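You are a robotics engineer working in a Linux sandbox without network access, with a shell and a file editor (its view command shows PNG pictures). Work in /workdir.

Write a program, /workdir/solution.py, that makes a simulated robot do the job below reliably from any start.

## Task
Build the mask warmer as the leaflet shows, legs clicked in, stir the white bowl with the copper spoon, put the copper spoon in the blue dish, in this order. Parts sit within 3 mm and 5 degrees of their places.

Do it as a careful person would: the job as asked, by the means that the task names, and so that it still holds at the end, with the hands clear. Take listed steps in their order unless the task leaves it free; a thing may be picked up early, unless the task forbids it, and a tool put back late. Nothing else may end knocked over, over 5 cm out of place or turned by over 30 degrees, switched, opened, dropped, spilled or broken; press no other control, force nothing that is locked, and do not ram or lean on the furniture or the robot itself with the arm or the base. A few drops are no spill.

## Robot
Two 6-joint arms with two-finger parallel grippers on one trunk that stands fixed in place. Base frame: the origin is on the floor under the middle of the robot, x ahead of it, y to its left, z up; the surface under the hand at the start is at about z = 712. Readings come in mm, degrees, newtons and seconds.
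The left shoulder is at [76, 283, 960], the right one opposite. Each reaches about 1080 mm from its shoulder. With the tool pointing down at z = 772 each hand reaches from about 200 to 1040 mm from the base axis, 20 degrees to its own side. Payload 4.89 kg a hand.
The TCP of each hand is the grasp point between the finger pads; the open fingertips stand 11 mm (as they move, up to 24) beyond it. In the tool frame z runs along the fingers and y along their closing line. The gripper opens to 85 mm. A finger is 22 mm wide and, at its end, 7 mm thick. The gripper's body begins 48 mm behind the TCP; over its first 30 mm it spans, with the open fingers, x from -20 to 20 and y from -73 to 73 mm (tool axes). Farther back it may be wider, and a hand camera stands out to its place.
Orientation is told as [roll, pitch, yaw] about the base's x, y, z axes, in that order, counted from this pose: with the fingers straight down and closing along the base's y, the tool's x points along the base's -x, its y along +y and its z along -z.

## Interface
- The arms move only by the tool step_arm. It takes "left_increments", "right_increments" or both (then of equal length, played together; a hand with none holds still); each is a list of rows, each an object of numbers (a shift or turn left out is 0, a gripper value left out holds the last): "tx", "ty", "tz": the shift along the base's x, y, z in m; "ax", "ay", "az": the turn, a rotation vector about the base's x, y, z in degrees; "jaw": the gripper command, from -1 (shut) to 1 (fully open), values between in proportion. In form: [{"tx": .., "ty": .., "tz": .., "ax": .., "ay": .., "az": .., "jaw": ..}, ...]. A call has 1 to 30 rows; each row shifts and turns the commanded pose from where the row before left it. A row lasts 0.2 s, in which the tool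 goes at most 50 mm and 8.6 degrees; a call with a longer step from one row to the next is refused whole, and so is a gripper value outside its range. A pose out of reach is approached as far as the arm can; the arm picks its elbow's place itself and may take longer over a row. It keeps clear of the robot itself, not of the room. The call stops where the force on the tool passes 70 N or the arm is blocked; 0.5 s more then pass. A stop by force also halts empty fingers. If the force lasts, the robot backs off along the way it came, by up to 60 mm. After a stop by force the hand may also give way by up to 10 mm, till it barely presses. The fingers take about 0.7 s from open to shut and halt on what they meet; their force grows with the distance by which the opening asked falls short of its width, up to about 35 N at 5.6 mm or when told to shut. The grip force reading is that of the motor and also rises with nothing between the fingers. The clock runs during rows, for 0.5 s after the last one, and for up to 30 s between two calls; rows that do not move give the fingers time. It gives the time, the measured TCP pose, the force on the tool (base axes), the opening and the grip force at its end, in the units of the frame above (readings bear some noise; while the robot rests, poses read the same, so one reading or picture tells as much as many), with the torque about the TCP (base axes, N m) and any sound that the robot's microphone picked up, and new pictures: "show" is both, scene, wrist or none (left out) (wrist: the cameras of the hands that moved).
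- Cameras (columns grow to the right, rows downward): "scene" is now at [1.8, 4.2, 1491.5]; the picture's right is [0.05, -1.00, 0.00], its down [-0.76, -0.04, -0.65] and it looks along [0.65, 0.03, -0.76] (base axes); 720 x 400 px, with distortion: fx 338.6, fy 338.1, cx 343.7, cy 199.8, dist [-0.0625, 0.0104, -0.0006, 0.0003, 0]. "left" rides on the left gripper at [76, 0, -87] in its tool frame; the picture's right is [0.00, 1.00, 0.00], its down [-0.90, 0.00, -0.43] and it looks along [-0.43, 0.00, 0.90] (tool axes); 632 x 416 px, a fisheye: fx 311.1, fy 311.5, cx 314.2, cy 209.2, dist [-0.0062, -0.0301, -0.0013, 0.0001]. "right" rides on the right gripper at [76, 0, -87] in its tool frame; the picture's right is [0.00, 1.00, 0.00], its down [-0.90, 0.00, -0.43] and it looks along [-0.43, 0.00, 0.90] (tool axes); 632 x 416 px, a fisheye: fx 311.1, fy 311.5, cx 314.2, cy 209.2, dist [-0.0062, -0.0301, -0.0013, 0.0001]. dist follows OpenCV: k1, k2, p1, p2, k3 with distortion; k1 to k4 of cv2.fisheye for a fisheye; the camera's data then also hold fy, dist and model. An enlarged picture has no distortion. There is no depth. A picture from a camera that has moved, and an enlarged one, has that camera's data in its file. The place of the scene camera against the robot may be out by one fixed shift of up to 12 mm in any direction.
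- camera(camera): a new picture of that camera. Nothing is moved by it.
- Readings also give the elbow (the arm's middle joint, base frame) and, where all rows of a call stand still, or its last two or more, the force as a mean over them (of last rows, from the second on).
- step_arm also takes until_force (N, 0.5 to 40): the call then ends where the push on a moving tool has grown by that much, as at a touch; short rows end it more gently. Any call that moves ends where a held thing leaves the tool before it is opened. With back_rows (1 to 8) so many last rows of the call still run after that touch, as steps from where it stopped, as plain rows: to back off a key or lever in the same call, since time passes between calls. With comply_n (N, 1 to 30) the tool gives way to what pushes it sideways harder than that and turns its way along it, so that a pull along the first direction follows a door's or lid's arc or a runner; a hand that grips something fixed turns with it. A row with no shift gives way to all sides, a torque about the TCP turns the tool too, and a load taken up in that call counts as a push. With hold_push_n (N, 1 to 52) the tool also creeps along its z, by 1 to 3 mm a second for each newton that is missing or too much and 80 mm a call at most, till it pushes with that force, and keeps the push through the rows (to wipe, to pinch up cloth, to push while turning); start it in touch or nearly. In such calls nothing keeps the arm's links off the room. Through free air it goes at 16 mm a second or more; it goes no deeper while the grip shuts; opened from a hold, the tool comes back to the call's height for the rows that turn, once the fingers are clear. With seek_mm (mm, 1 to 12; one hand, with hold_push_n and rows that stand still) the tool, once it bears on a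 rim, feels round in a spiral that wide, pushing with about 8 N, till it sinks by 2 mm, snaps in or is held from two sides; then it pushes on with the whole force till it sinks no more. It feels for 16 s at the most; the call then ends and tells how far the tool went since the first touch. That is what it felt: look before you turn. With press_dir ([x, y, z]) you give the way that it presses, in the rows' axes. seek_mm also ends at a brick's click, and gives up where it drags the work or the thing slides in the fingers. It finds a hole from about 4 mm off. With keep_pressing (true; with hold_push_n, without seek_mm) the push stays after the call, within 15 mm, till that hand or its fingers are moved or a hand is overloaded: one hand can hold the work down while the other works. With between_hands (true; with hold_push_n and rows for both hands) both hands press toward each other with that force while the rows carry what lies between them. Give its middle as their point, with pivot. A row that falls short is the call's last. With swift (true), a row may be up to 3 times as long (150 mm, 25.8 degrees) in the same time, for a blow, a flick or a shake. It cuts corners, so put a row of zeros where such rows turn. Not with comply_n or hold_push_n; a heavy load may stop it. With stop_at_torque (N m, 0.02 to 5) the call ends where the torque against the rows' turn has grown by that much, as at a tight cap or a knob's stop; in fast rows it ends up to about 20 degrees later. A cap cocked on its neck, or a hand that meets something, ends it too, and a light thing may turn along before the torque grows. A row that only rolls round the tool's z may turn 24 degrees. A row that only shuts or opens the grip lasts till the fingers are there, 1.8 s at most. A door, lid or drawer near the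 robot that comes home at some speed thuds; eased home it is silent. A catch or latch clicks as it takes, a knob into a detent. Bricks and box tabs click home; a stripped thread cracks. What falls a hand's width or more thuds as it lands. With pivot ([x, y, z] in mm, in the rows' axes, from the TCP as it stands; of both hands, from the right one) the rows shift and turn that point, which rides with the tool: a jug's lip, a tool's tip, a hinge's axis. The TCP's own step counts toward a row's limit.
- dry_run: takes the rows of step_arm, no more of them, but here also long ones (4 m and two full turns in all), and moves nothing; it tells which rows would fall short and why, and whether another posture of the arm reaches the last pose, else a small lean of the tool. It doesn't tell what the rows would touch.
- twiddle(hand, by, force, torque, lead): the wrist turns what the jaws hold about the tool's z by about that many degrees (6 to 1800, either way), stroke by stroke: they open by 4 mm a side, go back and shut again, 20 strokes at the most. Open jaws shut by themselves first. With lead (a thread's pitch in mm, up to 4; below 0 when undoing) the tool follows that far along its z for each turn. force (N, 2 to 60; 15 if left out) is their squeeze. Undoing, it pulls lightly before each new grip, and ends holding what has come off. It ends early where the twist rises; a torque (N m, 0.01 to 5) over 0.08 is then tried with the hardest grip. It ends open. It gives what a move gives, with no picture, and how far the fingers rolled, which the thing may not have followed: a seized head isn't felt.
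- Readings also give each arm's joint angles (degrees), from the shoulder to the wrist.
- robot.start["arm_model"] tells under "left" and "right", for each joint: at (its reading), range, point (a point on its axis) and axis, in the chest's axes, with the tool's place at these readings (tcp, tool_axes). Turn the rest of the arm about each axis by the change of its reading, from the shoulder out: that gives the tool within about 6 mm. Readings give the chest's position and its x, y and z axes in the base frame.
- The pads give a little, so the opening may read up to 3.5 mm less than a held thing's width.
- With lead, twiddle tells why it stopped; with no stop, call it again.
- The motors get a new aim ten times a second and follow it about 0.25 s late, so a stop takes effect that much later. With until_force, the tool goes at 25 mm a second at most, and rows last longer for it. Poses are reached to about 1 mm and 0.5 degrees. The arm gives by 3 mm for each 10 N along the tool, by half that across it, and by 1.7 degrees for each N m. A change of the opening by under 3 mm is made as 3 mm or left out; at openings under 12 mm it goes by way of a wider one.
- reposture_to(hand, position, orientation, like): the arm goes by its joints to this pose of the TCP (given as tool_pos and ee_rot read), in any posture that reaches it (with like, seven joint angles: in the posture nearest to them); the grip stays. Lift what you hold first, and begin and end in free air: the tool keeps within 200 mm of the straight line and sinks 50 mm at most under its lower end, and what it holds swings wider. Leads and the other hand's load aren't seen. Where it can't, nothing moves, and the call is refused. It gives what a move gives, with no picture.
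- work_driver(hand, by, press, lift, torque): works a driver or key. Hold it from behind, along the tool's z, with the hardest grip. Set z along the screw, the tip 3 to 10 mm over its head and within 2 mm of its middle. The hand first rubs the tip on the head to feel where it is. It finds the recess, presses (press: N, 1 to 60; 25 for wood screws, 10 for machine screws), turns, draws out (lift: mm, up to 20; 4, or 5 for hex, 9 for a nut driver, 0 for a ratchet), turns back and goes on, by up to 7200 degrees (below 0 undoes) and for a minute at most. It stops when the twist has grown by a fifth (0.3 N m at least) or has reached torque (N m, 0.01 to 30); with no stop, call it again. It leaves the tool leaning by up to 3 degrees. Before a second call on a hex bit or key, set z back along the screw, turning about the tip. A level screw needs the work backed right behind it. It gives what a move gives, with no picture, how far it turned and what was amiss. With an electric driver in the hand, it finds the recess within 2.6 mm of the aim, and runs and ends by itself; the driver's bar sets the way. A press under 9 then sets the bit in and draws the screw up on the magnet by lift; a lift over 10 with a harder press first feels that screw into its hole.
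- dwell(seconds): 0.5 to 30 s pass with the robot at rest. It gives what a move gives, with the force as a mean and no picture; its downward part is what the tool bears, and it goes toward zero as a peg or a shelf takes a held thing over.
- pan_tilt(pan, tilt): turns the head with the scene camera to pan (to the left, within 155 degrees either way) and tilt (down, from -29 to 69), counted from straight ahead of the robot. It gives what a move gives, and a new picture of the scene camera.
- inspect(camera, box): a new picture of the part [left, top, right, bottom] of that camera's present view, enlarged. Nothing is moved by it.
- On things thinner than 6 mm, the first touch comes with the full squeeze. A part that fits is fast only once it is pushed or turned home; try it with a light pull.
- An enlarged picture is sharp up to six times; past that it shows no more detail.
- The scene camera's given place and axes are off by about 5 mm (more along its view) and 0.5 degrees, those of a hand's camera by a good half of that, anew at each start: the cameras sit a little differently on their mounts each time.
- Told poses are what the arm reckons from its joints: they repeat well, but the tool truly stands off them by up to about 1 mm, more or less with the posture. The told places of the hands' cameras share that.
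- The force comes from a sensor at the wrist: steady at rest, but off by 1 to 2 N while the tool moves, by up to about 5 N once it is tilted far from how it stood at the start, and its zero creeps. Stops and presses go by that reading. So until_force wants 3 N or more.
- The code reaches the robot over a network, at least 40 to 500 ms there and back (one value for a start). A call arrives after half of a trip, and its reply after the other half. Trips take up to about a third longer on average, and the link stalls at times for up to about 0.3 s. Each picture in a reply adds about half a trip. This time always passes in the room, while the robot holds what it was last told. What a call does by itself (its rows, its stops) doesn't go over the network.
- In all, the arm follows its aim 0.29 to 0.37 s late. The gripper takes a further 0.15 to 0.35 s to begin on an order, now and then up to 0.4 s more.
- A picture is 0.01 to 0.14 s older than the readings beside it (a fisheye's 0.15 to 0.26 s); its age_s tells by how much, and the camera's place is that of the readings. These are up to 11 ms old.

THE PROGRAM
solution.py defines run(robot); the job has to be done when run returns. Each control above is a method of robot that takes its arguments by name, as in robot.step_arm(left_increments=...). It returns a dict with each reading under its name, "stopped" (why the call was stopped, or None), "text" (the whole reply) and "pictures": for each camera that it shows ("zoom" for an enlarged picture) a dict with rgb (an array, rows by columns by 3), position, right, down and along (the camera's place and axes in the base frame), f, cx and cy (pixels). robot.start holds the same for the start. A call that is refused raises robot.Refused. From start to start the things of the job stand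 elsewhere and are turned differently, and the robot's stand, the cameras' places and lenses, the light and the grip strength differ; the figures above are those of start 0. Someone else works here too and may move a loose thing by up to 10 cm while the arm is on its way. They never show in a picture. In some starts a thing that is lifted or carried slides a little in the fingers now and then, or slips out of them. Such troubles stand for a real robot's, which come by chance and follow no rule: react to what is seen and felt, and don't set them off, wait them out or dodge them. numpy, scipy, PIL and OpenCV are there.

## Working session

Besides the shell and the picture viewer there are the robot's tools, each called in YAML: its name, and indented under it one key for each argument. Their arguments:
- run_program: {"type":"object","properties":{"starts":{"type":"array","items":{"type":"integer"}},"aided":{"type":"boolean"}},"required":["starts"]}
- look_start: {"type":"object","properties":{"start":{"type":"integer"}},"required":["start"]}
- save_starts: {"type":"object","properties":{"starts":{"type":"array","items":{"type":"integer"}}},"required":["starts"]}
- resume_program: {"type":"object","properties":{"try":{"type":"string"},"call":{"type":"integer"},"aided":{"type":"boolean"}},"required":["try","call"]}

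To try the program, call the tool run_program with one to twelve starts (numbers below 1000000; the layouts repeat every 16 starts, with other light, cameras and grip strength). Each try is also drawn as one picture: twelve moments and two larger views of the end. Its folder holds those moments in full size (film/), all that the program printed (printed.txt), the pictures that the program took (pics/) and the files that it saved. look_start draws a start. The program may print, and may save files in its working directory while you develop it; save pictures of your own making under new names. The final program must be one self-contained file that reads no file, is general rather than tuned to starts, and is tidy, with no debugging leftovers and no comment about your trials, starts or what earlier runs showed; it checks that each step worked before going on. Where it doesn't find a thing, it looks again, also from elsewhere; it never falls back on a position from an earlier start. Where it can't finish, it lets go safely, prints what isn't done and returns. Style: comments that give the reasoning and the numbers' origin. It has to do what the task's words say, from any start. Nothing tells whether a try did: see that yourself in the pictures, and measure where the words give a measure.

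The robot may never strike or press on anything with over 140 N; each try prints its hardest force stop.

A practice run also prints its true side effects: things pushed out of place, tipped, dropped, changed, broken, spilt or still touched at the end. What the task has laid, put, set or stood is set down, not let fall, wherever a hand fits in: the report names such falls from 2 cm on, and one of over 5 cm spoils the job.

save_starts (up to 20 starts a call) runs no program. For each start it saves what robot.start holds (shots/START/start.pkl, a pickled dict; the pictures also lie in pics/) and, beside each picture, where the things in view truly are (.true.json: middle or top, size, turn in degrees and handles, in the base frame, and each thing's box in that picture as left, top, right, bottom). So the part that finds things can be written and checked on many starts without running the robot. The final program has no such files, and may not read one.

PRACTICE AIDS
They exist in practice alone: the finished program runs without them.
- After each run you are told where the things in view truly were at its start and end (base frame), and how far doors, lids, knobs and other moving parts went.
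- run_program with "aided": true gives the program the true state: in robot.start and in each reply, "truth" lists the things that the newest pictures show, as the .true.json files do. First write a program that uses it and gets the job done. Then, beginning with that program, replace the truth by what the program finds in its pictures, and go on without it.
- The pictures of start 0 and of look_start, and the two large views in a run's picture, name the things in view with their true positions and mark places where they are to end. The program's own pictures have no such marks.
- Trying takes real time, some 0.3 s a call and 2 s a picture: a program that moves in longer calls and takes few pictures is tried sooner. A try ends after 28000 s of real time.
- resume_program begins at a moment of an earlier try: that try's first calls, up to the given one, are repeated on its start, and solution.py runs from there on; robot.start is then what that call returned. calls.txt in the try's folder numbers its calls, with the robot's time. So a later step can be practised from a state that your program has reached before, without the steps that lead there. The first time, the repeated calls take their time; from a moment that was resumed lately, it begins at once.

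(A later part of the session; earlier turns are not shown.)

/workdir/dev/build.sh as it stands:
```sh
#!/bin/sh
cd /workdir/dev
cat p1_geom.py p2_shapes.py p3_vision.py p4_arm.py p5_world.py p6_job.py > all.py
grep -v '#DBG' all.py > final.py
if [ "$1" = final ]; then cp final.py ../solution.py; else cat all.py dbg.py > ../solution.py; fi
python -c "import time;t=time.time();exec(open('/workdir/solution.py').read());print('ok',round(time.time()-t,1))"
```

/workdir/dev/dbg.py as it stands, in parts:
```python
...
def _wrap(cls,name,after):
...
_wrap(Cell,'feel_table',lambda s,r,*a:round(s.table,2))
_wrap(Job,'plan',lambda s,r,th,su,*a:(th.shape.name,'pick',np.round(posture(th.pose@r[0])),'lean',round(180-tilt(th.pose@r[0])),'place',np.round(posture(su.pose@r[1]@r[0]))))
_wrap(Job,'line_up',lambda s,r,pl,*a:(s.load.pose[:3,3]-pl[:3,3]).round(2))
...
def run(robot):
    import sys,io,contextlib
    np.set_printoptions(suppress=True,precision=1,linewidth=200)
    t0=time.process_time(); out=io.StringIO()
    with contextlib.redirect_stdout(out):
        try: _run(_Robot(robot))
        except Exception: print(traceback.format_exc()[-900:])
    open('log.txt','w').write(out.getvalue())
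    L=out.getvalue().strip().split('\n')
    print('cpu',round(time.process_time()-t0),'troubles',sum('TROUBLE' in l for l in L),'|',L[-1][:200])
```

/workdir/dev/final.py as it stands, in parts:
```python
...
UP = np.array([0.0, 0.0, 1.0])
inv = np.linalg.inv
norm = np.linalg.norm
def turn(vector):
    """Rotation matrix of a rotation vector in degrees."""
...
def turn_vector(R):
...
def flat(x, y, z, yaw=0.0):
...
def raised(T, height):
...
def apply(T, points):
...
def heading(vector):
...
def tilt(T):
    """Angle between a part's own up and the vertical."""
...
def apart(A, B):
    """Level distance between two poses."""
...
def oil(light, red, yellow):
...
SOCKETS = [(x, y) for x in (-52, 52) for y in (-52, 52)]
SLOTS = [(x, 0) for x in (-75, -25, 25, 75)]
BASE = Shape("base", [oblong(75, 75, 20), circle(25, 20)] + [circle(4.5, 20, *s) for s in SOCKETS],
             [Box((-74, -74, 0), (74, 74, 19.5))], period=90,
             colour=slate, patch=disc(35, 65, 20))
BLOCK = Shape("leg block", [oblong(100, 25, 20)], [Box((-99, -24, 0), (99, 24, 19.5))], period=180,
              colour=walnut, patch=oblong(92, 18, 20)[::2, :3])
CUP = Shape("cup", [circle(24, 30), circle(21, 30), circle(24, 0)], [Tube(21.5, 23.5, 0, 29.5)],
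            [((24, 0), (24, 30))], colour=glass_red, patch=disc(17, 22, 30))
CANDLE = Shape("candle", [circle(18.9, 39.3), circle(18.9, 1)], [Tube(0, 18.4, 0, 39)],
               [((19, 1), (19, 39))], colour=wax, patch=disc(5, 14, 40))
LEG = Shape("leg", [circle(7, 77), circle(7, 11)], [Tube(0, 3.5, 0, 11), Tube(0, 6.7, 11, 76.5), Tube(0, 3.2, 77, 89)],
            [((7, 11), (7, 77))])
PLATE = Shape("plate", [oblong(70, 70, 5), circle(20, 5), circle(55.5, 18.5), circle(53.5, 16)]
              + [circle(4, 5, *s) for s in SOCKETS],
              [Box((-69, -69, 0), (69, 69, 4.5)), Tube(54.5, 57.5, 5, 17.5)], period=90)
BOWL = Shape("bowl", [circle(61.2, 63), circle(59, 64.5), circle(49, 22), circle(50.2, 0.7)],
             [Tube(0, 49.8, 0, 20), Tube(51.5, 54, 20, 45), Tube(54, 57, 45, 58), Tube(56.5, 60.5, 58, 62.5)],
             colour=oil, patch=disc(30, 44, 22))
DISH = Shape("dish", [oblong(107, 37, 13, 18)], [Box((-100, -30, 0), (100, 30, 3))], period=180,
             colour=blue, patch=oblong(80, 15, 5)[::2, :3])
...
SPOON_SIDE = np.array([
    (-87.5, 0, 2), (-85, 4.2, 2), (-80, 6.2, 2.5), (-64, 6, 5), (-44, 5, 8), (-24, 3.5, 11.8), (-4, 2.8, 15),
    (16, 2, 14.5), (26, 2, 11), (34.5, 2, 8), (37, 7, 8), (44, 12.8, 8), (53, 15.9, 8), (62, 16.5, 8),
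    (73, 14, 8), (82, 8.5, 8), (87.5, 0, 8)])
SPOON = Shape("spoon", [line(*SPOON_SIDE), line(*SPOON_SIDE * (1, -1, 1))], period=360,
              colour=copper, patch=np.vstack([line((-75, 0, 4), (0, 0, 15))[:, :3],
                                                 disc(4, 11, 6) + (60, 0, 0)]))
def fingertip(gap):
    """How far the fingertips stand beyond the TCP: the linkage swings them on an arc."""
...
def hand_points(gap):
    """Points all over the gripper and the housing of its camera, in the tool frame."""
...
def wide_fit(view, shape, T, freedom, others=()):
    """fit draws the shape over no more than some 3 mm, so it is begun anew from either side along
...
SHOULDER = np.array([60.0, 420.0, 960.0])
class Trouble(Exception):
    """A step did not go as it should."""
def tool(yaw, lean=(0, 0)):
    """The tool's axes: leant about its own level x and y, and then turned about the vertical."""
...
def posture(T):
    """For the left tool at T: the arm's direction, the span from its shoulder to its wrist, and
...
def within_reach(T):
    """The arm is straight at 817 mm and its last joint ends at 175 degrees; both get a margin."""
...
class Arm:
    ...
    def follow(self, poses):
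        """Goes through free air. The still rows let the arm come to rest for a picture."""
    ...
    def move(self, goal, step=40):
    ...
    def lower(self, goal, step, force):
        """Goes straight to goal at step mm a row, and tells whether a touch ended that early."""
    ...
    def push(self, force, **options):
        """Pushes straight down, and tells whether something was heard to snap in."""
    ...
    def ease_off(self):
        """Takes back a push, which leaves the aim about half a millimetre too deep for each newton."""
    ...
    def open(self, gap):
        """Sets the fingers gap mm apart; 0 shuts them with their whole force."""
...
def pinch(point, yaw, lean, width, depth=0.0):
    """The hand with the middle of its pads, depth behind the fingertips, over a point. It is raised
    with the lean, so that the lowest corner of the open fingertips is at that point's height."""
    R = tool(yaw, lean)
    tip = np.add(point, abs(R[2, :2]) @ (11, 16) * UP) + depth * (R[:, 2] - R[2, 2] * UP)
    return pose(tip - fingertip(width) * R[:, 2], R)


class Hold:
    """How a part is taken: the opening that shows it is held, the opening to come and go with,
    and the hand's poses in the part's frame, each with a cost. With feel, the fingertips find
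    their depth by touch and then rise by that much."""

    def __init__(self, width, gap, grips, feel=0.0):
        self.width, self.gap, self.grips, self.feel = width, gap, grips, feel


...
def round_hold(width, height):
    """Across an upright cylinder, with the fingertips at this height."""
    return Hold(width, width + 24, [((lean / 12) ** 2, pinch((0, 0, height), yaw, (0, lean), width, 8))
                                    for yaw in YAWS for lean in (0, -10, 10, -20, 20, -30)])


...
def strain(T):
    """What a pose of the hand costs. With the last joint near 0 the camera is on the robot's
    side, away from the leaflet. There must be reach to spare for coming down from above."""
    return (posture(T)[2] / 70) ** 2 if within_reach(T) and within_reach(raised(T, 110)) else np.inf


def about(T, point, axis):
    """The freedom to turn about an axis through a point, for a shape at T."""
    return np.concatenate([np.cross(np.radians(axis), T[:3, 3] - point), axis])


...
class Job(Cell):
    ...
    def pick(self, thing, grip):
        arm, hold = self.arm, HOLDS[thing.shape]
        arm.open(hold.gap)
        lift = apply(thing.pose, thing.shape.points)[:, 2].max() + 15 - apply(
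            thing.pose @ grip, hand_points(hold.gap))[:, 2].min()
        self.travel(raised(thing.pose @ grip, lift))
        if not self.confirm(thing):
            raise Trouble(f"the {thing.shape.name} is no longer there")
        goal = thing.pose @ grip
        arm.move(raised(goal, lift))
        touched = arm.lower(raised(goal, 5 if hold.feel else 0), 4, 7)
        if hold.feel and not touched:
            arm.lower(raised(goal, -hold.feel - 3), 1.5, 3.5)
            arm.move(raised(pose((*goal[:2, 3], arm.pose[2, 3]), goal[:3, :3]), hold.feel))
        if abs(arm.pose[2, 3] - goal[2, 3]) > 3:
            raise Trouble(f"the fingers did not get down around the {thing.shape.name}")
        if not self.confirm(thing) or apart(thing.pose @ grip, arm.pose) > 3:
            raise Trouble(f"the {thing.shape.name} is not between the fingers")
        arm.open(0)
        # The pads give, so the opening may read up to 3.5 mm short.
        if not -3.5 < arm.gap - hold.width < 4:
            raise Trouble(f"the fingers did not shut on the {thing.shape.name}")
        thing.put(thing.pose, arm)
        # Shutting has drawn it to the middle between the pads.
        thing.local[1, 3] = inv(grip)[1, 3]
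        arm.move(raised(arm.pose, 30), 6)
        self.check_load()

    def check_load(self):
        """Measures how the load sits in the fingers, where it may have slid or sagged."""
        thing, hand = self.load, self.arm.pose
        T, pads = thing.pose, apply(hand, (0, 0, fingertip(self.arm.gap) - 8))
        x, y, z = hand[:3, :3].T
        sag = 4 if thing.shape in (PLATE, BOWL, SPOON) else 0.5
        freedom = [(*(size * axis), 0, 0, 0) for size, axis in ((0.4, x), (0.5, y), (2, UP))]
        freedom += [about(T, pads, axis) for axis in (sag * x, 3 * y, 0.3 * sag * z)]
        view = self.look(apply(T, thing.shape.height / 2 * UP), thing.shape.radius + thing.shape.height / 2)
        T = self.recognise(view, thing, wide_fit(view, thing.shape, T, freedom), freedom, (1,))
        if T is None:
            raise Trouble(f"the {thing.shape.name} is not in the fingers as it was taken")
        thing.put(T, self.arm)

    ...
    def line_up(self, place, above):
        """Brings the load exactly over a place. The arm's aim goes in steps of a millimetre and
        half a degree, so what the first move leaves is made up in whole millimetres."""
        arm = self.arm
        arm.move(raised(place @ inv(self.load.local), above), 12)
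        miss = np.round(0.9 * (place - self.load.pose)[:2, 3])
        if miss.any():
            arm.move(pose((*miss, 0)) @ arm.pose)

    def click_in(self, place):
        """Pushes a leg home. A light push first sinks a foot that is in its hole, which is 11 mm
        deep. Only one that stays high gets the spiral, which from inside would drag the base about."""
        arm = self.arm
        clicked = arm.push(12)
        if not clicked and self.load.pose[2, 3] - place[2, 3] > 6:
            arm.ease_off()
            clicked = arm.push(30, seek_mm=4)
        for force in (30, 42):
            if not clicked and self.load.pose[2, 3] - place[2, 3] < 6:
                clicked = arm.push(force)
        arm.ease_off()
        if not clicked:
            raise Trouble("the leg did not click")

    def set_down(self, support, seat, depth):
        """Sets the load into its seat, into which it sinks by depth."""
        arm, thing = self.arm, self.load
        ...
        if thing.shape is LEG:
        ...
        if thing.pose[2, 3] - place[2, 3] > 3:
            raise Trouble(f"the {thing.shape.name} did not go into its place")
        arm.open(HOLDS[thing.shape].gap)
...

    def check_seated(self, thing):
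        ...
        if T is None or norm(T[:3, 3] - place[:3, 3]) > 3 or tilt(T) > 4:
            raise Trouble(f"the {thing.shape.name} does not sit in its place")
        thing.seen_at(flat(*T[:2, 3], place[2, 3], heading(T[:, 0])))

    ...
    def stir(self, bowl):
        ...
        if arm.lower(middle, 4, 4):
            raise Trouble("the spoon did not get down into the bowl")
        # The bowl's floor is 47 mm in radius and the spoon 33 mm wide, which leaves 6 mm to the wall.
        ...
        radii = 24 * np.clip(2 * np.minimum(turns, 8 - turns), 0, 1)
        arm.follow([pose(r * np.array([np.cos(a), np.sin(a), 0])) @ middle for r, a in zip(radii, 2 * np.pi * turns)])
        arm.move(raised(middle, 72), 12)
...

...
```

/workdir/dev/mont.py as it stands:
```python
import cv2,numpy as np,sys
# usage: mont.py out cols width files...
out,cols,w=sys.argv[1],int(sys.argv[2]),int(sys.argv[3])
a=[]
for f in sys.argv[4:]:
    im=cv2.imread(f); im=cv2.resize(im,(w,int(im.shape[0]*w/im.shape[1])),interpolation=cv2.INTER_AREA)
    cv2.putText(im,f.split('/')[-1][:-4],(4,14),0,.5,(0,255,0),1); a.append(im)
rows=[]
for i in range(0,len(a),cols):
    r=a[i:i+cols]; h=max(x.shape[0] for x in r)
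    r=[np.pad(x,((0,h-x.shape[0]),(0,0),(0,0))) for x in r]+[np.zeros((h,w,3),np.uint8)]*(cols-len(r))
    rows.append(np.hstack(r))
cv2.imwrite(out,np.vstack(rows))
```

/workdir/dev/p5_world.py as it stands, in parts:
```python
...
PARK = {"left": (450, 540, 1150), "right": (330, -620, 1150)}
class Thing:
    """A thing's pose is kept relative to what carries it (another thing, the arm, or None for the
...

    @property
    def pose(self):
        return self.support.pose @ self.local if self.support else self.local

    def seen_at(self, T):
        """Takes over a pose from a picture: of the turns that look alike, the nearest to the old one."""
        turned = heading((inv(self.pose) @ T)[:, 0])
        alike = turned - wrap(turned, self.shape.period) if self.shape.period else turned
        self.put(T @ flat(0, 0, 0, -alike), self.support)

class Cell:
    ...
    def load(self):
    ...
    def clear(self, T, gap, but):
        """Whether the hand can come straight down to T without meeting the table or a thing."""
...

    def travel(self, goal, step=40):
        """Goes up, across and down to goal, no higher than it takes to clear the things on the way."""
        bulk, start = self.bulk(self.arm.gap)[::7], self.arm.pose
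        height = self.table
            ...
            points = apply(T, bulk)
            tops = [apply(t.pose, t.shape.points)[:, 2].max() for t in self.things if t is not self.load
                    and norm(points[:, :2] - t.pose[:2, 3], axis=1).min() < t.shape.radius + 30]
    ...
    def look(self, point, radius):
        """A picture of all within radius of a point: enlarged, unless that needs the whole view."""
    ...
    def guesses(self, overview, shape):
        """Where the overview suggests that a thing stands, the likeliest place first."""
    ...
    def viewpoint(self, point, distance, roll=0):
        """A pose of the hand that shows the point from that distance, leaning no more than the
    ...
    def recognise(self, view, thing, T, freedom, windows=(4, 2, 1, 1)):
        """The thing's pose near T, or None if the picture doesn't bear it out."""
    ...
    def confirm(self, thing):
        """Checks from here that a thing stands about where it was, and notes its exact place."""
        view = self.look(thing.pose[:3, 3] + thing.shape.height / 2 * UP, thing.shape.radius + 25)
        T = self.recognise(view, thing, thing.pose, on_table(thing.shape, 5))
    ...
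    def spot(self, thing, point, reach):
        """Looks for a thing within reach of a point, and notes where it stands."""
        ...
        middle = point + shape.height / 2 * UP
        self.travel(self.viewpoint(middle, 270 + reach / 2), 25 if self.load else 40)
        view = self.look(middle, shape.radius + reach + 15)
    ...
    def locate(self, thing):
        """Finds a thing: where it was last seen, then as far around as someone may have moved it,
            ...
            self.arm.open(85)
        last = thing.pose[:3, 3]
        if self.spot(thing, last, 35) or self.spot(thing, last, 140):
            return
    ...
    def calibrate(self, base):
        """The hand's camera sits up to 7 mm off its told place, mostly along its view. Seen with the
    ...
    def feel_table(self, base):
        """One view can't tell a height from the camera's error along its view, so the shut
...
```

```bash
cd /workdir/dev; cat > p6_job.py <<'EOF'


# ------------------------------------------------------------------ grips

def pinch(point, yaw, lean, width, depth=0.0):
    """The hand with the middle of its pads, depth behind the fingertips, over a point. It is raised
    with the lean, so that the lowest corner of the open fingertips is at that point's height."""
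    R = tool(yaw, lean)
    tip = np.add(point, abs(R[2, :2]) @ (11, 16) * UP) + depth * (R[:, 2] - R[2, 2] * UP)
    return pose(tip - fingertip(width) * R[:, 2], R)


class Hold:
    """How a part is taken: the opening that shows it is held, the opening to come and go with,
    and the hand's poses in the part's frame, each with a cost. With feel, the fingertips go
    down till they touch."""

    def __init__(self, width, gap, grips, feel=False):
        self.width, self.gap, self.grips, self.feel = width, gap, grips, feel


YAWS = range(0, 360, 15)


def round_hold(width, height):
    """Across an upright cylinder, with the fingertips at this height."""
    return Hold(width, width + 24, [((lean / 12) ** 2, pinch((0, 0, height), yaw, (0, lean), width, 8))
                                    for yaw in YAWS for lean in (0, -10, 10, -20, 20, -30)])


def wall_pinch(radius, z, yaw, lean, depth=0.0):
    """Astride a round wall, on the side of the hand's y that the radius's sign gives."""
    return pinch(turn(yaw * UP) @ (0, radius, z), yaw, lean, 5, depth)


HOLDS = {
    # The fingertips end 3 mm over the base once the cup is in its recess, which is 13 mm deep.
    CUP: round_hold(48, 16),
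    # Likewise over the cup's rim, which is 26 mm over its floor.
    CANDLE: round_hold(38, 28.5),
    # Low enough for the whole pad to lie on the leg.
    LEG: round_hold(14, 42),
    # By its ring, away from the corners, where the pins come through. The ring is only 13 mm high,
    # so the fingertips stand on the plate and help to keep it level. It has 16 facets, and the corner
    # between two should lie on the deep side of a leaning pad: that makes the 6 degrees.
    PLATE: Hold(5, 20, [((lean / 10) ** 2, wall_pinch(55.7 * side, 5, yaw + 6 * side * np.sign(lean), (0, lean), 6))
                        for yaw in np.arange(0, 360, 22.5) if yaw % 90 != 45
                        for side in (-1, 1) for lean in range(-21, 22, 7)], feel=True),
    # By its wall, 24 mm deep. The wall and the lip flare by 13 degrees; with the fingers at that
    # slant the bowl hangs level.
    BOWL: Hold(7, 30, [((lean / 8) ** 2, wall_pinch(53.5 * side, 37.5, yaw, (-13 * side, lean)))
                       for yaw in YAWS for side in (-1, 1) for lean in (0, -10, 10)]),
    # By the edges of its handle, where that arches off the table. Fingers that point toward the
    # spoon's bowl leave less to turn for stirring, and the camera is best on that side, where it
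    # sees the tip. Beside the built warmer the hand leans sideways to keep its knuckles off the plate.
    SPOON: Hold(7, 18, [(cost + (side / 7) ** 2 + (24 - lean) / 12, pinch((-20, 0, 0), yaw, (side, way * lean), 7, 6))
                        for cost, yaw, way in ((0, 180, 1), (8, 0, -1))
                        for side in range(-25, 26, 5) for lean in (24, 12, 0)], feel=True),
}


def strain(T):
    """What a pose of the hand costs. With the last joint near 0 the camera is on the robot's
    side, away from the leaflet. There must be reach to spare for coming down from above."""
    return (posture(T)[2] / 70) ** 2 if within_reach(T) and within_reach(raised(T, 110)) else np.inf


def about(T, point, axis):
    """The freedom to turn about an axis through a point, for a shape at T."""
    return np.concatenate([np.cross(np.radians(axis), T[:3, 3] - point), axis])


class Seat:
    """Where a part belongs: a pose on another thing, into which it sinks by depth. turns are
    the ways round in which it may sit there."""

    def __init__(self, support, local, depth, turns=YAWS):
        self.support, self.depth = support, depth
        self.locals = [local @ flat(0, 0, 0, yaw) for yaw in turns]


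# ------------------------------------------------------------------ the job

class Job(Cell):
    def __init__(self, robot):
        super().__init__(robot)
        self.origin = None
        self.stirred = 0

    def plan(self, thing, seat):
        """The easiest grip on a thing, and the way round in which it is then seated. A thing that
        is in the hand keeps its grip."""
        hold, held = HOLDS[thing.shape], thing is self.load
        grips = [(0, inv(thing.local))] if held else [
            (cost + strain(thing.pose @ grip), grip) for cost, grip in hold.grips]
        plans = [(cost + strain(seat.support.pose @ local @ grip), grip, local)
                 for cost, grip in grips if cost < np.inf for local in seat.locals]
        for cost, grip, local in sorted(plans, key=lambda p: p[0]):
            if (cost < np.inf and self.clear(seat.support.pose @ local @ grip, hold.gap, [thing, seat.support])
                    and (held or self.clear(thing.pose @ grip, hold.gap, [thing, thing.support]))):
                return grip, local
        raise Trouble(f"there is no room to handle the {thing.shape.name}")

    def pick(self, thing, seat):
        arm, hold = self.arm, HOLDS[thing.shape]
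        self.locate(thing)
        grip, _ = self.plan(thing, seat)
        arm.open(hold.gap)
        lift = thing.top + 15 - apply(thing.pose @ grip, hand_points(hold.gap))[:, 2].min()
        self.travel(raised(thing.pose @ grip, lift))
        if not self.confirm(thing):
            raise Trouble(f"the {thing.shape.name} is no longer there")
        goal = thing.pose @ grip
        arm.move(raised(goal, lift))
        if not arm.lower(raised(goal, 4 if hold.feel else 0), 4, 7) and hold.feel:
            arm.lower(raised(goal, -4), 1.5, 3.5)
        if abs(arm.pose[2, 3] - goal[2, 3]) > 3:
            raise Trouble(f"the fingers did not get down around the {thing.shape.name}")
        if not self.confirm(thing) or apart(thing.pose @ grip, arm.pose) > 3:
            raise Trouble(f"the {thing.shape.name} is not between the fingers")
        arm.open(0)
        # The pads give, so the opening may read up to 3.5 mm short.
        if not -3.5 < arm.gap - hold.width < 4:
            arm.open(hold.gap)
            raise Trouble(f"the fingers did not shut on the {thing.shape.name}")
        self.origin = Thing(thing.shape, thing.pose, thing.support)
        thing.put(thing.pose, arm)
        # Shutting has drawn it to the middle between the pads.
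        thing.local[1, 3] = inv(grip)[1, 3]
        arm.move(raised(arm.pose, 30), 6)
        self.check_load()

    def holding(self):
        return self.load and self.arm.gap > HOLDS[self.load.shape].width / 2

    def check_load(self):
        """Measures how the load sits in the fingers, where it may have slid or sagged."""
        thing, hand = self.load, self.arm.pose
        if not self.holding():
            raise Trouble(f"the {thing.shape.name} has slipped out")
        T, pads = thing.pose, apply(hand, (0, 0, fingertip(self.arm.gap) - 8))
        x, y, z = hand[:3, :3].T
        sag = 3 if thing.shape in (PLATE, BOWL, SPOON) else 0.5
        freedom = [(*(size * axis), 0, 0, 0) for size, axis in ((0.6, x), (0.5, y), (2, UP))]
        freedom += [about(T, pads, axis) for axis in (sag * x, 3 * y, 0.4 * sag * z)]
        view = self.look(thing.middle, thing.shape.radius + thing.shape.height / 2)
        T = self.recognise(view, thing, wide_fit(view, thing.shape, T, freedom), freedom, (1,))
        if T is None:
            raise Trouble(f"the {thing.shape.name} is not in the fingers as it was taken")
        print('   in hand', thing.shape.name, (T[:3,3]-thing.pose[:3,3]).round(1), turn_vector(T@inv(thing.pose))@hand[:3,:3], 'w', self.arm.gap) #DBG
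        thing.put(T, self.arm)

    def bring(self, support, local, clearance):
        """Carries the load over a place given in the support's frame, that far above all that
        stands there, and measures both from there."""
        for _ in range(4):
            place = support.pose @ local
            top = max(t.top for t in self.things if t is not self.load and apart(t.pose, place) < 80)
            lift = top + clearance - apply(place, self.load.shape.points)[:, 2].min()
            self.travel(raised(place @ inv(self.load.local), lift))
            if not self.confirm(support):
                self.locate(support)
                continue
            self.check_load()
            if norm(turn_vector(self.load.pose @ inv(support.pose @ local))) < 3:
                return
        raise Trouble(f"the {self.load.shape.name} could not be brought over its place")

    def line_up(self, place, above):
        """Brings the load exactly over a place. The arm's aim goes in steps of a millimetre and
        half a degree, so what the first move leaves is made up in whole millimetres."""
        arm = self.arm
        arm.move(raised(place @ inv(self.load.local), above), 12)
        miss = np.round(0.9 * (place - self.load.pose)[:2, 3])
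        if miss.any():
            arm.move(pose((*miss, 0)) @ arm.pose)

    def click_in(self, place):
        """Pushes a leg home. A light push first sinks a foot that is in its hole, which is 11 mm
        deep. Only one that stays high gets the spiral, which from inside would drag the base about."""
        arm = self.arm
        clicked = arm.push(12)
        if not clicked and self.load.pose[2, 3] - place[2, 3] > 6:
            arm.ease_off()
            clicked = arm.push(30, seek_mm=4)
        for force in (30, 42):
            if not clicked and self.load.pose[2, 3] - place[2, 3] < 6:
                clicked = arm.push(force)
        arm.ease_off()
        if not clicked:
            raise Trouble("the leg did not click")

    def let_go(self, T, support):
        thing = self.load
        self.arm.open(HOLDS[thing.shape].gap)
        thing.put(T, support)
        self.arm.move(raised(self.arm.pose, 45), 20)

    def set_down(self, seat):
        arm, thing = self.arm, self.load
        _, local = self.plan(thing, seat)
        self.bring(seat.support, local, 15)
        place = seat.support.pose @ local
        self.line_up(place, seat.depth + 5)
        arm.lower(raised(arm.pose, place[2, 3] - thing.pose[2, 3] - 3), 2, 4)
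        if thing.shape is LEG:
            self.click_in(place)
        elif thing.pose[2, 3] - place[2, 3] > 3:
            arm.push(8, seek_mm=4)
            arm.ease_off()
        if thing.shape is not LEG and thing.pose[2, 3] - place[2, 3] > 3:
            raise Trouble(f"the {thing.shape.name} did not go into its place")
        self.let_go(place, seat.support)

    def check_seated(self, thing):
        place = thing.pose
        self.arm.open(85)
        self.travel(self.viewpoint(thing.middle, 230))
        view = self.look(thing.middle, thing.shape.radius + 40)
        T = self.recognise(view, thing, place, np.diag([2, 2, 1, 2, 2, 2 if thing.shape.period else 0]))
        if T is None or norm(T[:3, 3] - place[:3, 3]) > 3 or tilt(T) > 4:
            raise Trouble(f"the {thing.shape.name} does not sit in its place")
        thing.seen_at(flat(*T[:2, 3], place[2, 3], heading(T[:, 0])))

    def put(self, thing, seat):
        if not self.load:
            self.pick(thing, seat)
        self.set_down(seat)
        self.check_seated(thing)

    def stir(self, spoon, bowl, rest):
        arm = self.arm
        if not self.load:
            self.locate(rest.support)
            self.pick(spoon, rest)
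        # The spoon stands at 62 degrees with its tip 9 mm over the bowl's underside, which is 4 mm
        # over its floor and 13 mm deep in the oil. The tip is 9 mm off the middle, as the handle
        # slants the other way.
        upright = pose((9, 0, 9), turn((0, 62, 0))) @ pose(-SPOON_SIDE[-1] * (1, 0, 1))
        _, local = self.plan(spoon, Seat(bowl, upright, 0))
        self.bring(bowl, local, 15)
        middle = bowl.pose @ local @ inv(spoon.local)
        arm.move(raised(middle, 70))
        if arm.lower(middle, 4, 4):
            raise Trouble("the spoon did not get down into the bowl")
        # The bowl's floor is 47 mm in radius and the spoon 33 mm wide, which leaves 6 mm to the wall.
        turns = np.arange(1, 4 * 15 + 1) / 15
        radii = 24 * np.clip(2 * np.minimum(turns, 4 - turns), 0, 1)
        for _ in range(3):
            arm.follow([pose(r * np.array([np.cos(a), np.sin(a), 0])) @ middle for r, a in zip(radii, 2 * np.pi * turns)])
            self.check_load()
        arm.move(raised(middle, 70), 12)

    def survey(self):
        Arm(self.robot, "right").move(pose(PARK["right"], tool(-30)))
        overview = self.overview()
        self.things = [Thing(shape, self.guesses(overview, shape)[0])
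                       for shape in (BASE, CUP, CANDLE, BLOCK, PLATE, BOWL, SPOON, DISH)]
        block = self.things[3]
        self.things += [Thing(LEG, block.pose @ flat(*slot, 9), block) for slot in SLOTS]

    def measure(self, base):
        self.locate(base)
        self.feel_table(base)
        self.calibrate(base)

    def recover(self):
        """Gets the hand back into free air after a trouble."""
        self.arm.ease_off()
        if self.load and not self.holding():
            thing = self.load
            if apart(thing.pose, self.origin.pose) < 20:
                thing.put(self.origin.pose, self.origin.support)
            else:
                thing.put(flat(*thing.pose[:2, 3], self.table), None)
        self.arm.move(raised(self.arm.pose, 30), 10)

    def attempt(self, step, *args):
        for _ in range(4):
            try:
                return step(*args)
            except Trouble:
                self.recover()
        raise Trouble("gave up")

    def work(self):
        self.survey()
        base, cup, candle, block, plate, bowl, spoon, dish, *legs = self.things
        self.attempt(self.measure, base)
        self.attempt(self.put, cup, Seat(base, flat(0, 0, 7), 13))
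        self.attempt(self.put, candle, Seat(cup, flat(0, 0, 4), 26))
        sockets = sorted(SOCKETS, key=lambda s: -norm(apply(base.pose, (*s, 0)) - SHOULDER))
        for leg, socket in zip(sorted(legs, key=lambda leg: norm(leg.pose[:3, 3] - SHOULDER)), sockets):
            self.attempt(self.put, leg, Seat(base, flat(*socket, 9.5), 11))
        self.attempt(self.put, plate, Seat(base, flat(0, 0, 86), 12, range(0, 360, 90)))
        self.attempt(self.put, bowl, Seat(plate, flat(0, 0, 5), 14))
        # The dish's floor is 3 mm thick.
        rest = Seat(dish, flat(0, 0, 3), 12, (0, 180))
        self.attempt(self.stir, spoon, bowl, rest)
        self.attempt(self.put, spoon, rest)
        self.check_seated(bowl)
        self.travel(pose(PARK["left"], tool(0)))
        print("done")


def run(robot):
    Job(robot).work()
EOF
python - <<'EOF'
s=open('p6_job.py').read()
s=s.replace("self.locals = [local @ flat(0, 0, 0, yaw) for yaw in turns]","self.locals = [pose(local[:3, 3] * (1, 1, 0) * slide) @ flat(0, 0, 0, yaw) @ local for yaw in turns]") if 0 else s
s=s.replace('''        _, local = self.plan(spoon, Seat(bowl, upright, 0))''','''        _, local = self.plan(spoon, Seat(bowl, [flat(0, 0, 0, yaw) @ upright for yaw in YAWS], 0))''')
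s=s.replace('''    """Where a part belongs: a pose on another thing, into which it sinks by depth. turns are
    the ways round in which it may sit there."""

    def __init__(self, support, local, depth, turns=YAWS):
        self.support, self.depth = support, depth
        self.locals = [local @ flat(0, 0, 0, yaw) for yaw in turns]
''','''    """Where a part belongs: the poses that it may have on another thing, into which it sinks by depth."""

    def __init__(self, support, poses, depth):
        self.support, self.poses, self.depth = support, poses, depth


def turns(x, y, z, step=15):
    return [flat(x, y, z, yaw) for yaw in range(0, 360, step)]
''').replace("seat.locals","seat.poses")
s=s.replace("Seat(base, flat(0, 0, 7), 13)","Seat(base, turns(0, 0, 7), 13)").replace("Seat(cup, flat(0, 0, 4), 26)","Seat(cup, turns(0, 0, 4), 26)")
s=s.replace("Seat(base, flat(*socket, 9.5), 11)","Seat(base, turns(*socket, 9.5), 11)").replace("Seat(base, flat(0, 0, 86), 12, range(0, 360, 90))","Seat(base, turns(0, 0, 86, 90), 12)")
s=s.replace("Seat(plate, flat(0, 0, 5), 14)","Seat(plate, turns(0, 0, 5), 14)").replace("Seat(dish, flat(0, 0, 3), 12, (0, 180))","Seat(dish, turns(0, 0, 3, 180), 12)")
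s=s.replace("[flat(0, 0, 0, yaw) @ upright for yaw in YAWS]","[T @ upright for T in turns(0, 0, 0)]")
s=s.replace('''        turns = np.arange(1, 4 * 15 + 1) / 15
        radii = 24 * np.clip(2 * np.minimum(turns, 4 - turns), 0, 1)''','''        rounds = np.arange(1, 4 * 15 + 1) / 15
        radii = 24 * np.clip(2 * np.minimum(rounds, 4 - rounds), 0, 1)''').replace("2 * np.pi * turns)","2 * np.pi * rounds)")
open('p6_job.py','w').write(s)

s=open('p5_world.py').read()
s=s.replace('''    def seen_at(self, T):''','''    @property
    def middle(self):
        return apply(self.pose, self.shape.height / 2 * UP)

    @property
    def top(self):
        return apply(self.pose, self.shape.points)[:, 2].max()

    def seen_at(self, T):''')
s=s.replace("tops = [apply(t.pose, t.shape.points)[:, 2].max() for t in","tops = [t.top for t in")
s=s.replace('''    def travel(self, goal, step=40):
        """Goes up, across and down to goal, no higher than it takes to clear the things on the way."""
''','''    def travel(self, goal):
        """Goes up, across and down to goal, no higher than it takes to clear the things on the way."""
        step = 40 if not self.load else 22 if self.load.shape is BOWL else 32
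''')
s=s.replace(", 25 if self.load else 40)",")")
s=s.replace("view = self.look(thing.pose[:3, 3] + thing.shape.height / 2 * UP, thing.shape.radius + 25)","view = self.look(thing.middle, thing.shape.radius + 25)")
s=s.replace('''        last = thing.pose[:3, 3]
        if self.spot''','''        if thing.support:
            self.locate(thing.support)
            if self.confirm(thing) or self.spot(thing, thing.pose[:3, 3], 20):
                return
            thing.put(flat(*thing.pose[:2, 3], self.table), None)
        last = thing.pose[:3, 3]
        if self.spot''')
open('p5_world.py','w').write(s)
s=open('dbg.py').read()
s=s.replace("""_wrap(Job,'plan',lambda s,r,th,su,*a:(th.shape.name,'pick',np.round(posture(th.pose@r[0])),'lean',round(180-tilt(th.pose@r[0])),'place',np.round(posture(su.pose@r[1]@r[0]))))""",
"""_wrap(Job,'plan',lambda s,r,th,su,*a:(th.shape.name,'pick',np.round(posture(th.pose@r[0])),'lean',round(180-tilt(th.pose@r[0])),'place',np.round(posture(su.support.pose@r[1]@r[0]))))""")
s=s.replace("""    print('cpu',round(time.process_time()-t0),'troubles',sum('TROUBLE' in l for l in L),'|',L[-1][:200])""","""    print('cpu',round(time.process_time()-t0),[l.replace('TROUBLE ','')[:75] for l in L if 'TROUBLE' in l][:7],'|',L[-1][:100])""")
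open('dbg.py','w').write(s)
EOF
./build.sh
```

```text
ok 0.4
```

run_program:
  starts: [0]

```text
start 0: the program ran to its end; ended at 515 s after 277 calls; force stops 0; side effects: warm spoon is still touched; picture: runs/022_start0/film.png
truly, at the start (base frame, mm): red candle cup middle [580.0, -33.0, 727.0], turned 127.0 degrees; beeswax candle middle [462.0, -5.0, 732.0], turned 83.0 degrees; warming plate middle [963.0, 151.0, 721.0], turned 45.0 degrees; white bowl middle [645.0, -150.0, 744.0], turned -42.0 degrees; brass leg middle [901.0, 318.0, 765.0], turned -69.0 degrees; brass leg middle [854.0, 300.0, 765.0], turned -69.0 degrees; brass leg middle [808.0, 282.0, 765.0], turned -69.0 degrees; brass leg middle [761.0, 264.0, 765.0], turned -69.0 degrees; copper spoon middle [648.0, 102.0, 720.0], turned 61.0 degrees; blue dish top [537.0, -240.0, 715.0], turned -39.0 degrees; blue dish middle [537.0, -240.0, 719.0], turned -39.0 degrees; flat oil bottle middle [512.0, -389.0, 721.0], turned -55.0 degrees; leaflet middle [995.0, -173.0, 845.0], turned -120.0 degrees; warmer base middle [768.0, -4.0, 722.0], turned -135.0 degrees; wrapped shea bar middle [446.0, -333.0, 722.0], turned -127.0 degrees; second window handle middle [803.0, -652.0, 1077.0], turned to 0.0 degrees (shut 0.0, open 90.0)
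truly, at the end (base frame, mm): red candle cup middle [765.0, -4.0, 734.0], turned 140.0 degrees; beeswax candle middle [766.0, -5.0, 743.0], turned 99.0 degrees; warming plate middle [765.0, -4.0, 807.0], turned 46.0 degrees; white bowl middle [764.0, -4.0, 835.0], turned -23.0 degrees; brass leg middle [692.0, -5.0, 766.0], turned -105.0 degrees; brass leg middle [764.0, 69.0, 766.0], turned -90.0 degrees; brass leg middle [766.0, -78.0, 766.0], turned -104.0 degrees; copper spoon middle [796.0, -21.0, 1080.0], turned 153.0 degrees; blue dish top [537.0, -240.0, 715.0], turned -39.0 degrees; warmer base middle [765.0, -4.0, 722.0], turned -134.0 degrees; leaflet middle [995.0, -173.0, 845.0], turned -120.0 degrees; pink gift box left side middle [339.0, -604.0, 713.0], turned to 0.0 degrees (shut 90.0, open 0.0); pink gift box left back ear middle [271.0, -672.0, 713.0], turned to 0.0 degrees (shut 90.0, open 0.0)
truly, parts that move: second window handle turns from 0 (shut) to 90 (open) degrees: 0 at the start, 0 to 0 on the way, 0 at the end; pink gift box left side turns from 90 (shut) to 0 (open) degrees: 0 at the start, 0 to 0 on the way, 0 at the end; pink gift box left back ear turns from 90 (shut) to 0 (open) degrees: 0 at the start, 0 to 0 on the way, 0 at the end; pink gift box inner wall turns from 90 (shut) to 0 (open) degrees: 0 at the start, 0 to 0 on the way, 0 at the end; pink gift box wall top turns from 90 (shut) to 0 (open) degrees: -0 at the start, -0 to -0 on the way, -0 at the end
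cpu 29 ['[86s c39] the cup did not go into its place', '[507s c273] there is no room to handle the spoon', '[509s c274] there is no room to handle the spoon', '[511s c275] there is no room to handle the spoon', '[513s c276] there is no room to handle the spoon', '[515s c277] gave up'] | <run_path>.Trouble: gave up
```

```bash
cd /workdir/runs/022_start0; sed -n '/plan (.cup/,/plan (.candle/p' log.txt | cut -c1-200;  sed -n '/plan (.plate/,$p' log.txt | cut -c1-200 | grep -v "^  File\|~~~"
```

```text
[56s c23] plan ('cup', 'pick', array([-30., 579.,  -0.]), 'lean', 0, 'place', array([-22., 715.,   7.]))
[60s c26] #6 confirm cup ok (581.8,-33.2,712.2 y0.0 t0.0) d=[0.2 0.4 0. ] r=[0. 0. 0.] ag=0.99/198 col=0.81
[64s c28] lower (False, array([-0.2, -0.4,  0.1]), [-0.1, -0.2, 0.0], '')
[64s c29] #7 confirm cup ok (581.8,-32.9,712.2 y0.0 t0.0) d=[-0.   0.3  0. ] r=[0. 0. 0.] ag=0.95/198 col=0.76
[66s c30]     [581.6, -33.7, 749.6] w 47.2 g 34.8 F [0.1, 0.4, 2.8] []
[69s c32] #8 check_load cup ok (582.5,-32.4,741.9 y0.0 t0.5) d=[ 0.1  0.  -0. ] r=[-0. -0.  0.] ag=0.93/174 col=0.71
   in hand cup [1.  0.9 0.2] [ 0.  -0.5  0. ] w 47.2
[69s c32] plan ('cup', 'pick', array([-30., 582.,  -0.]), 'lean', 0, 'place', array([-22., 718.,   7.]))
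[74s c34] #9 confirm base ok (768.6,-3.8,712.2 y45.0 t0.0) d=[0.6 0.4 0. ] r=[ 0.  0. -0.] ag=0.90/259 col=0.83
[74s c35] #10 check_load cup ok (768.2,-4.6,746.9 y15.0 t0.4) d=[-0.  0.  0.] r=[0. 0. 0.] ag=0.96/175 col=0.52
   in hand cup [-0.1  0.  -0. ] [ 0.  -0.1 -0. ] w 47.2
[77s c37] line_up [-0.3  0.3 18.1]
[80s c38] lower (True, array([-0.5,  0. ,  6.3]), [0.0, -0.1, 0.4], '(767.8,-3.6,722.5 y15.0 t0.3)')
[86s c39]     [768.7, -3.1, 760.0] w 46.8 g 34.4 F [-0.2, -0.2, -0.4] ['the left tool went since the first touch: [0.9, 1.7, 0.2]', 'stopped in row 6 (left hand): it sank and bears again, or is held f
[86s c39] ease_off ([768.7, -3.1, 760.0], [-0.2, -0.2, -0.4])
[86s c39] TROUBLE the cup did not go into its place
[86s c39] ease_off ([768.7, -3.1, 760.0], [-0.2, -0.2, -0.4])
[88s c40] plan ('cup', 'pick', array([-21., 721.,   7.]), 'lean', 1, 'place', array([-22., 720.,   7.]))
[90s c42] #11 confirm base ok (768.1,-3.8,712.2 y44.9 t0.0) d=[-0.6  0.1  0. ] r=[ 0.   0.  -0.1] ag=0.90/263 col=0.44
[90s c43] #12 check_load cup ok (768.8,-4.4,744.1 y14.8 t0.5) d=[ 0.1 -0.  -0. ] r=[-0.  -0.1 -0. ] ag=0.96/178 col=0.51
   in hand cup [-0.1 -0.  -3.4] [ 0.1 -0.3  0. ] w 46.8
[94s c45] line_up [ 0.6  0.7 18.1]
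[97s c46] lower (True, array([ 0.3, -0.3,  3.2]), [0.5, 0.1, 0.4], '(768.9,-3.4,719.4 y14.8 t0.3)')
[104s c51] #13 check_seated cup ok (768.7,-3.6,719.5 y14.9 t0.3) d=[0.6 0.2 0.3] r=[-0.2 -0.2 -0. ] ag=1.00/153 col=0.42
[109s c54] #14 spot candle ok (462.8,-5.3,712.2 y0.0 t0.0) d=[-0.1  0.2  0. ] r=[0. 0. 0.] ag=0.98/123 col=1.00
[109s c54] plan ('candle', 'pick', array([-33., 472.,   3.]), 'lean', 0, 'place', array([-22., 717.,   6.]))
[330s c188] plan ('plate', 'pick', array([-11., 784., -28.]), 'lean', 7, 'place', array([-25., 683., -13.]))
[336s c191] #54 confirm plate ok (963.8,150.6,712.2 y45.3 t0.0) d=[0.1 0.5 0. ] r=[ 0.   0.  -0.1] ag=0.93/407 col=1.00
[339s c193] lower (False, array([0.4, 0.4, 0.4]), [-0.2, 0.2, 0.3], '')
[341s c194] lower (True, array([-0.1,  0.4,  4. ]), [0.0, 0.0, 0.2], '')
[341s c195] #55 confirm plate ok (963.7,150.7,712.2 y45.2 t0.0) d=[-0.2  0.1  0. ] r=[ 0.  0. -0.] ag=0.90/324 col=1.00
[343s c196]     [927.1, 109.0, 742.7] w 4.8 g 32.9 F [0.5, 0.4, -0.4] []
[345s c198] #56 check_load plate ok (964.9,150.1,741.3 y44.1 t0.5) d=[ 0.1 -0.  -0. ] r=[-0.  -0.1  0.1] ag=0.92/293 col=1.00
   in hand plate [ 1.5 -0.8 -0.4] [ 0.5 -0.4  1. ] w 4.8
[345s c198] plan ('plate', 'pick', array([-10., 784., -28.]), 'lean', 7, 'place', array([-25., 684., -12.]))
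[351s c200] #57 confirm base ok (765.3,-4.4,712.2 y45.6 t0.0) d=[-0.7  0.5  0. ] r=[0.  0.  0.1] ag=1.00/107 col=0.83
[351s c201] #58 check_load plate ok (767.0,-5.0,825.6 y45.4 t0.2) d=[-0. -0.  0.] r=[-0.  0. -0.] ag=0.93/295 col=1.00
   in hand plate [-0.3  0.2  0.1] [ 0.2  0.3 -0.2] w 4.8
[355s c203] line_up [ 0.5 -0.1 17. ]
[358s c204] lower (True, array([0.6, 0.1, 3.4]), [-0.2, 0.3, -2.1], '(766.5,-4.3,798.7 y45.8 t0.2)')
[366s c209] #59 check_seated plate ok (765.9,-4.2,798.2 y45.5 t0.9) d=[0.5 0.2 0. ] r=[-0.9  0.1 -0.1] ag=0.92/479 col=1.00
[370s c212] #60 spot bowl ok (645.7,-150.1,712.2 y0.0 t0.0) d=[-0.6 -0.   0. ] r=[0. 0. 0.] ag=0.92/255 col=0.63
[370s c212] plan ('bowl', 'pick', array([-43., 715.,  -2.]), 'lean', 13, 'place', array([-30., 737.,   0.]))
[374s c215] #61 confirm bowl ok (645.9,-149.9,712.2 y0.0 t0.0) d=[0.2 0.2 0. ] r=[0. 0. 0.] ag=0.91/214 col=0.69
[379s c217] lower (False, array([-0.2,  0.3, -0.6]), [0.3, 0.1, -0.5], '')
[379s c218] #62 confirm bowl ok (646.0,-149.5,712.2 y0.0 t0.0) d=[0.1 0.4 0. ] r=[0. 0. 0.] ag=0.91/182 col=0.62
[381s c219]     [604.3, -191.1, 776.5] w 7.6 g 35.0 F [1.8, 0.7, 0.3] []
[384s c221] #63 check_load bowl ok (644.2,-152.7,740.5 y-0.6 t2.2) d=[-0.1 -0.2  0.2] r=[-0.1  0.   0. ] ag=0.85/177 col=0.67
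   in hand bowl [-1.1 -2.9 -0.7] [ 1.2 -0.7  0.5] w 7.6
[384s c221] plan ('bowl', 'pick', array([-43., 717.,  -2.]), 'lean', 13, 'place', array([-30., 742.,   1.]))
[390s c223] #64 confirm plate ok (765.3,-4.4,798.2 y46.1 t0.0) d=[-0.5 -0.2  0. ] r=[0.  0.  0.6] ag=0.80/176 col=1.00
[390s c224] #65 check_load bowl ok (765.8,-5.3,826.9 y15.0 t1.8) d=[ 0.   0.1 -0.1] r=[ 0.1  0.  -0. ] ag=0.92/180 col=0.73
   in hand bowl [-0.5 -1.3 -4.7] [ 2.1 -0.3  0.5] w 7.2
[393s c225] line_up [-0.2 -0.1 19.6]
[396s c226] lower (True, array([0.5, 0.2, 3.2]), [0.7, 0.2, -3.3], '(765.8,-4.3,803.5 y16.0 t0.1)')
[404s c231] #66 check_seated bowl ok (765.5,-4.5,803.4 y16.1 t0.4) d=[ 0.2 -0.1  0.2] r=[-0.3 -0.3  0. ] ag=0.93/259 col=0.80
[409s c234] #67 spot dish ok (537.5,-241.2,712.2 y141.6 t0.0) d=[ 0.4 -0.9  0. ] r=[0.  0.  0.4] ag=0.74/176 col=0.60
[414s c237] #68 spot spoon ok (649.1,102.0,712.2 y61.2 t0.0) d=[ 1.2 -0.5  0. ] r=[0.  0.  1.1] ag=0.86/132 col=0.47
[414s c237] plan ('spoon', 'pick', array([-23., 560., -96.]), 'lean', 12, 'place', array([-44., 780.,   6.]))
[426s c241] #69 confirm spoon ok (648.7,102.1,712.2 y61.2 t0.0) d=[-0.3  0.1  0. ] r=[ 0.  0. -0.] ag=0.74/132 col=0.90
[430s c243] lower (False, array([-0.8,  0.3,  0.4]), [0.3, -1.0, -0.3], '')
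[432s c244] lower (True, array([-0.6, -0.6,  4. ]), [-0.4, 0.0, -0.6], '')
[432s c245] #70 confirm spoon ok (649.0,102.4,712.2 y61.2 t0.0) d=[0.2 0.3 0. ] r=[ 0.  0. -0.] ag=0.69/124 col=0.92
[434s c246]     [636.7, 80.7, 738.2] w 9.2 g 35.0 F [-0.5, 0.1, -0.7] []
[436s c248] #71 check_load spoon ok (647.7,102.5,742.5 y60.7 t1.2) d=[-0.1 -0.1  0.1] r=[ 0.2  0.1 -0. ] ag=0.83/102 col=0.92
   in hand spoon [-0.6 -0.4  0.8] [-0.9  1.   0.3] w 9.2
[436s c248] plan ('spoon', 'pick', array([-23., 561., -96.]), 'lean', 12, 'place', array([-19., 586.,  -6.]))
[446s c251] #72 confirm bowl ok (766.0,-5.0,803.2 y16.1 t0.0) d=[ 0.5 -0.6  0. ] r=[ 0.  0. -0.] ag=0.66/118 col=0.88
[446s c252] #73 check_load spoon ok (801.3,-22.0,954.3 y151.6 t62.3) d=[0.1 0.2 0.1] r=[0.1 0.1 0.4] ag=0.77/91 col=0.96
   in hand spoon [1.  1.2 1.8] [-3.4 -0.1 -1.2] w 9.2
[449s c254] #74 confirm bowl ok (766.3,-5.2,803.2 y16.1 t0.0) d=[ 0.3 -0.2  0. ] r=[0. 0. 0.] ag=0.75/122 col=0.92
[449s c255] #75 check_load spoon ok (799.8,-25.1,952.8 y150.1 t61.8) d=[-0.  -0.1  0.1] r=[-0.   0.  -0.1] ag=0.88/85 col=0.96
   in hand spoon [-0.7 -1.4  0.3] [10.   0.5  2.4] w 9.2
[452s c257] #76 confirm bowl ok (766.2,-4.9,803.2 y16.1 t0.0) d=[-0.1  0.3  0. ] r=[0. 0. 0.] ag=0.77/121 col=0.92
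[452s c258] #77 check_load spoon ok (800.1,-24.1,951.2 y150.8 t61.8) d=[-0.1 -0.2  0.1] r=[-0.2  0.3 -0.6] ag=0.78/91 col=1.00
   in hand spoon [-0.3 -0.3 -0.1] [1.5 0.3 0.3] w 9.2
[458s c260] lower (False, array([ 0.1, -0.1,  0. ]), [0.5, 1.5, -0.4], '(800.6,-23.9,885.7 y151.1 t62.0)')
[473s c264] #78 check_load spoon ok (799.8,-23.3,885.5 y152.0 t59.3) d=[0.2 0.  0.2] r=[ 0.  -0.6  0.4] ag=0.68/76 col=0.96
   in hand spoon [-1.   0.5 -0.1] [ 0.7  2.7 -0. ] w 9.2
[488s c268] #79 check_load spoon ok (799.1,-23.2,886.7 y151.8 t59.5) d=[0.  0.  0.2] r=[ 0.1 -0.   0.1] ag=0.68/78 col=0.96
   in hand spoon [0.1 0.  0.4] [ 0.3 -0.3  0.1] w 9.2
[503s c272] #80 check_load spoon ok (801.0,-23.7,888.6 y151.2 t63.2) d=[-0.   0.   0.3] r=[0.1 0.  0.2] ag=0.74/76 col=0.96
   in hand spoon [ 1.5 -0.1  2.9] [-2.  -3.7 -0.5] w 9.2
[507s c273] TROUBLE there is no room to handle the spoon
[507s c273] ease_off ([789.1, -19.9, 986.6], [0.8, 1.7, -1.6])
[509s c274] TROUBLE there is no room to handle the spoon
[509s c274] ease_off ([789.5, -20.1, 1017.1], [0.5, 1.5, -1.2])
[511s c275] TROUBLE there is no room to handle the spoon
[511s c275] ease_off ([789.2, -20.0, 1046.6], [0.5, 1.8, -1.4])
[513s c276] TROUBLE there is no room to handle the spoon
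[513s c276] ease_off ([789.1, -19.9, 1076.2], [0.9, 1.5, -1.8])
[515s c277] TROUBLE gave up
Traceback (most recent call last):
<run_path>.Trouble: gave up
```

```bash
cd /workdir/runs/022_start0; python ../../dev/mont.py /tmp/a.png 3 530 ov070.jpg ov071.jpg ov076.jpg ov078.jpg ov079.jpg ov080.jpg
```

```text
(no output)
```

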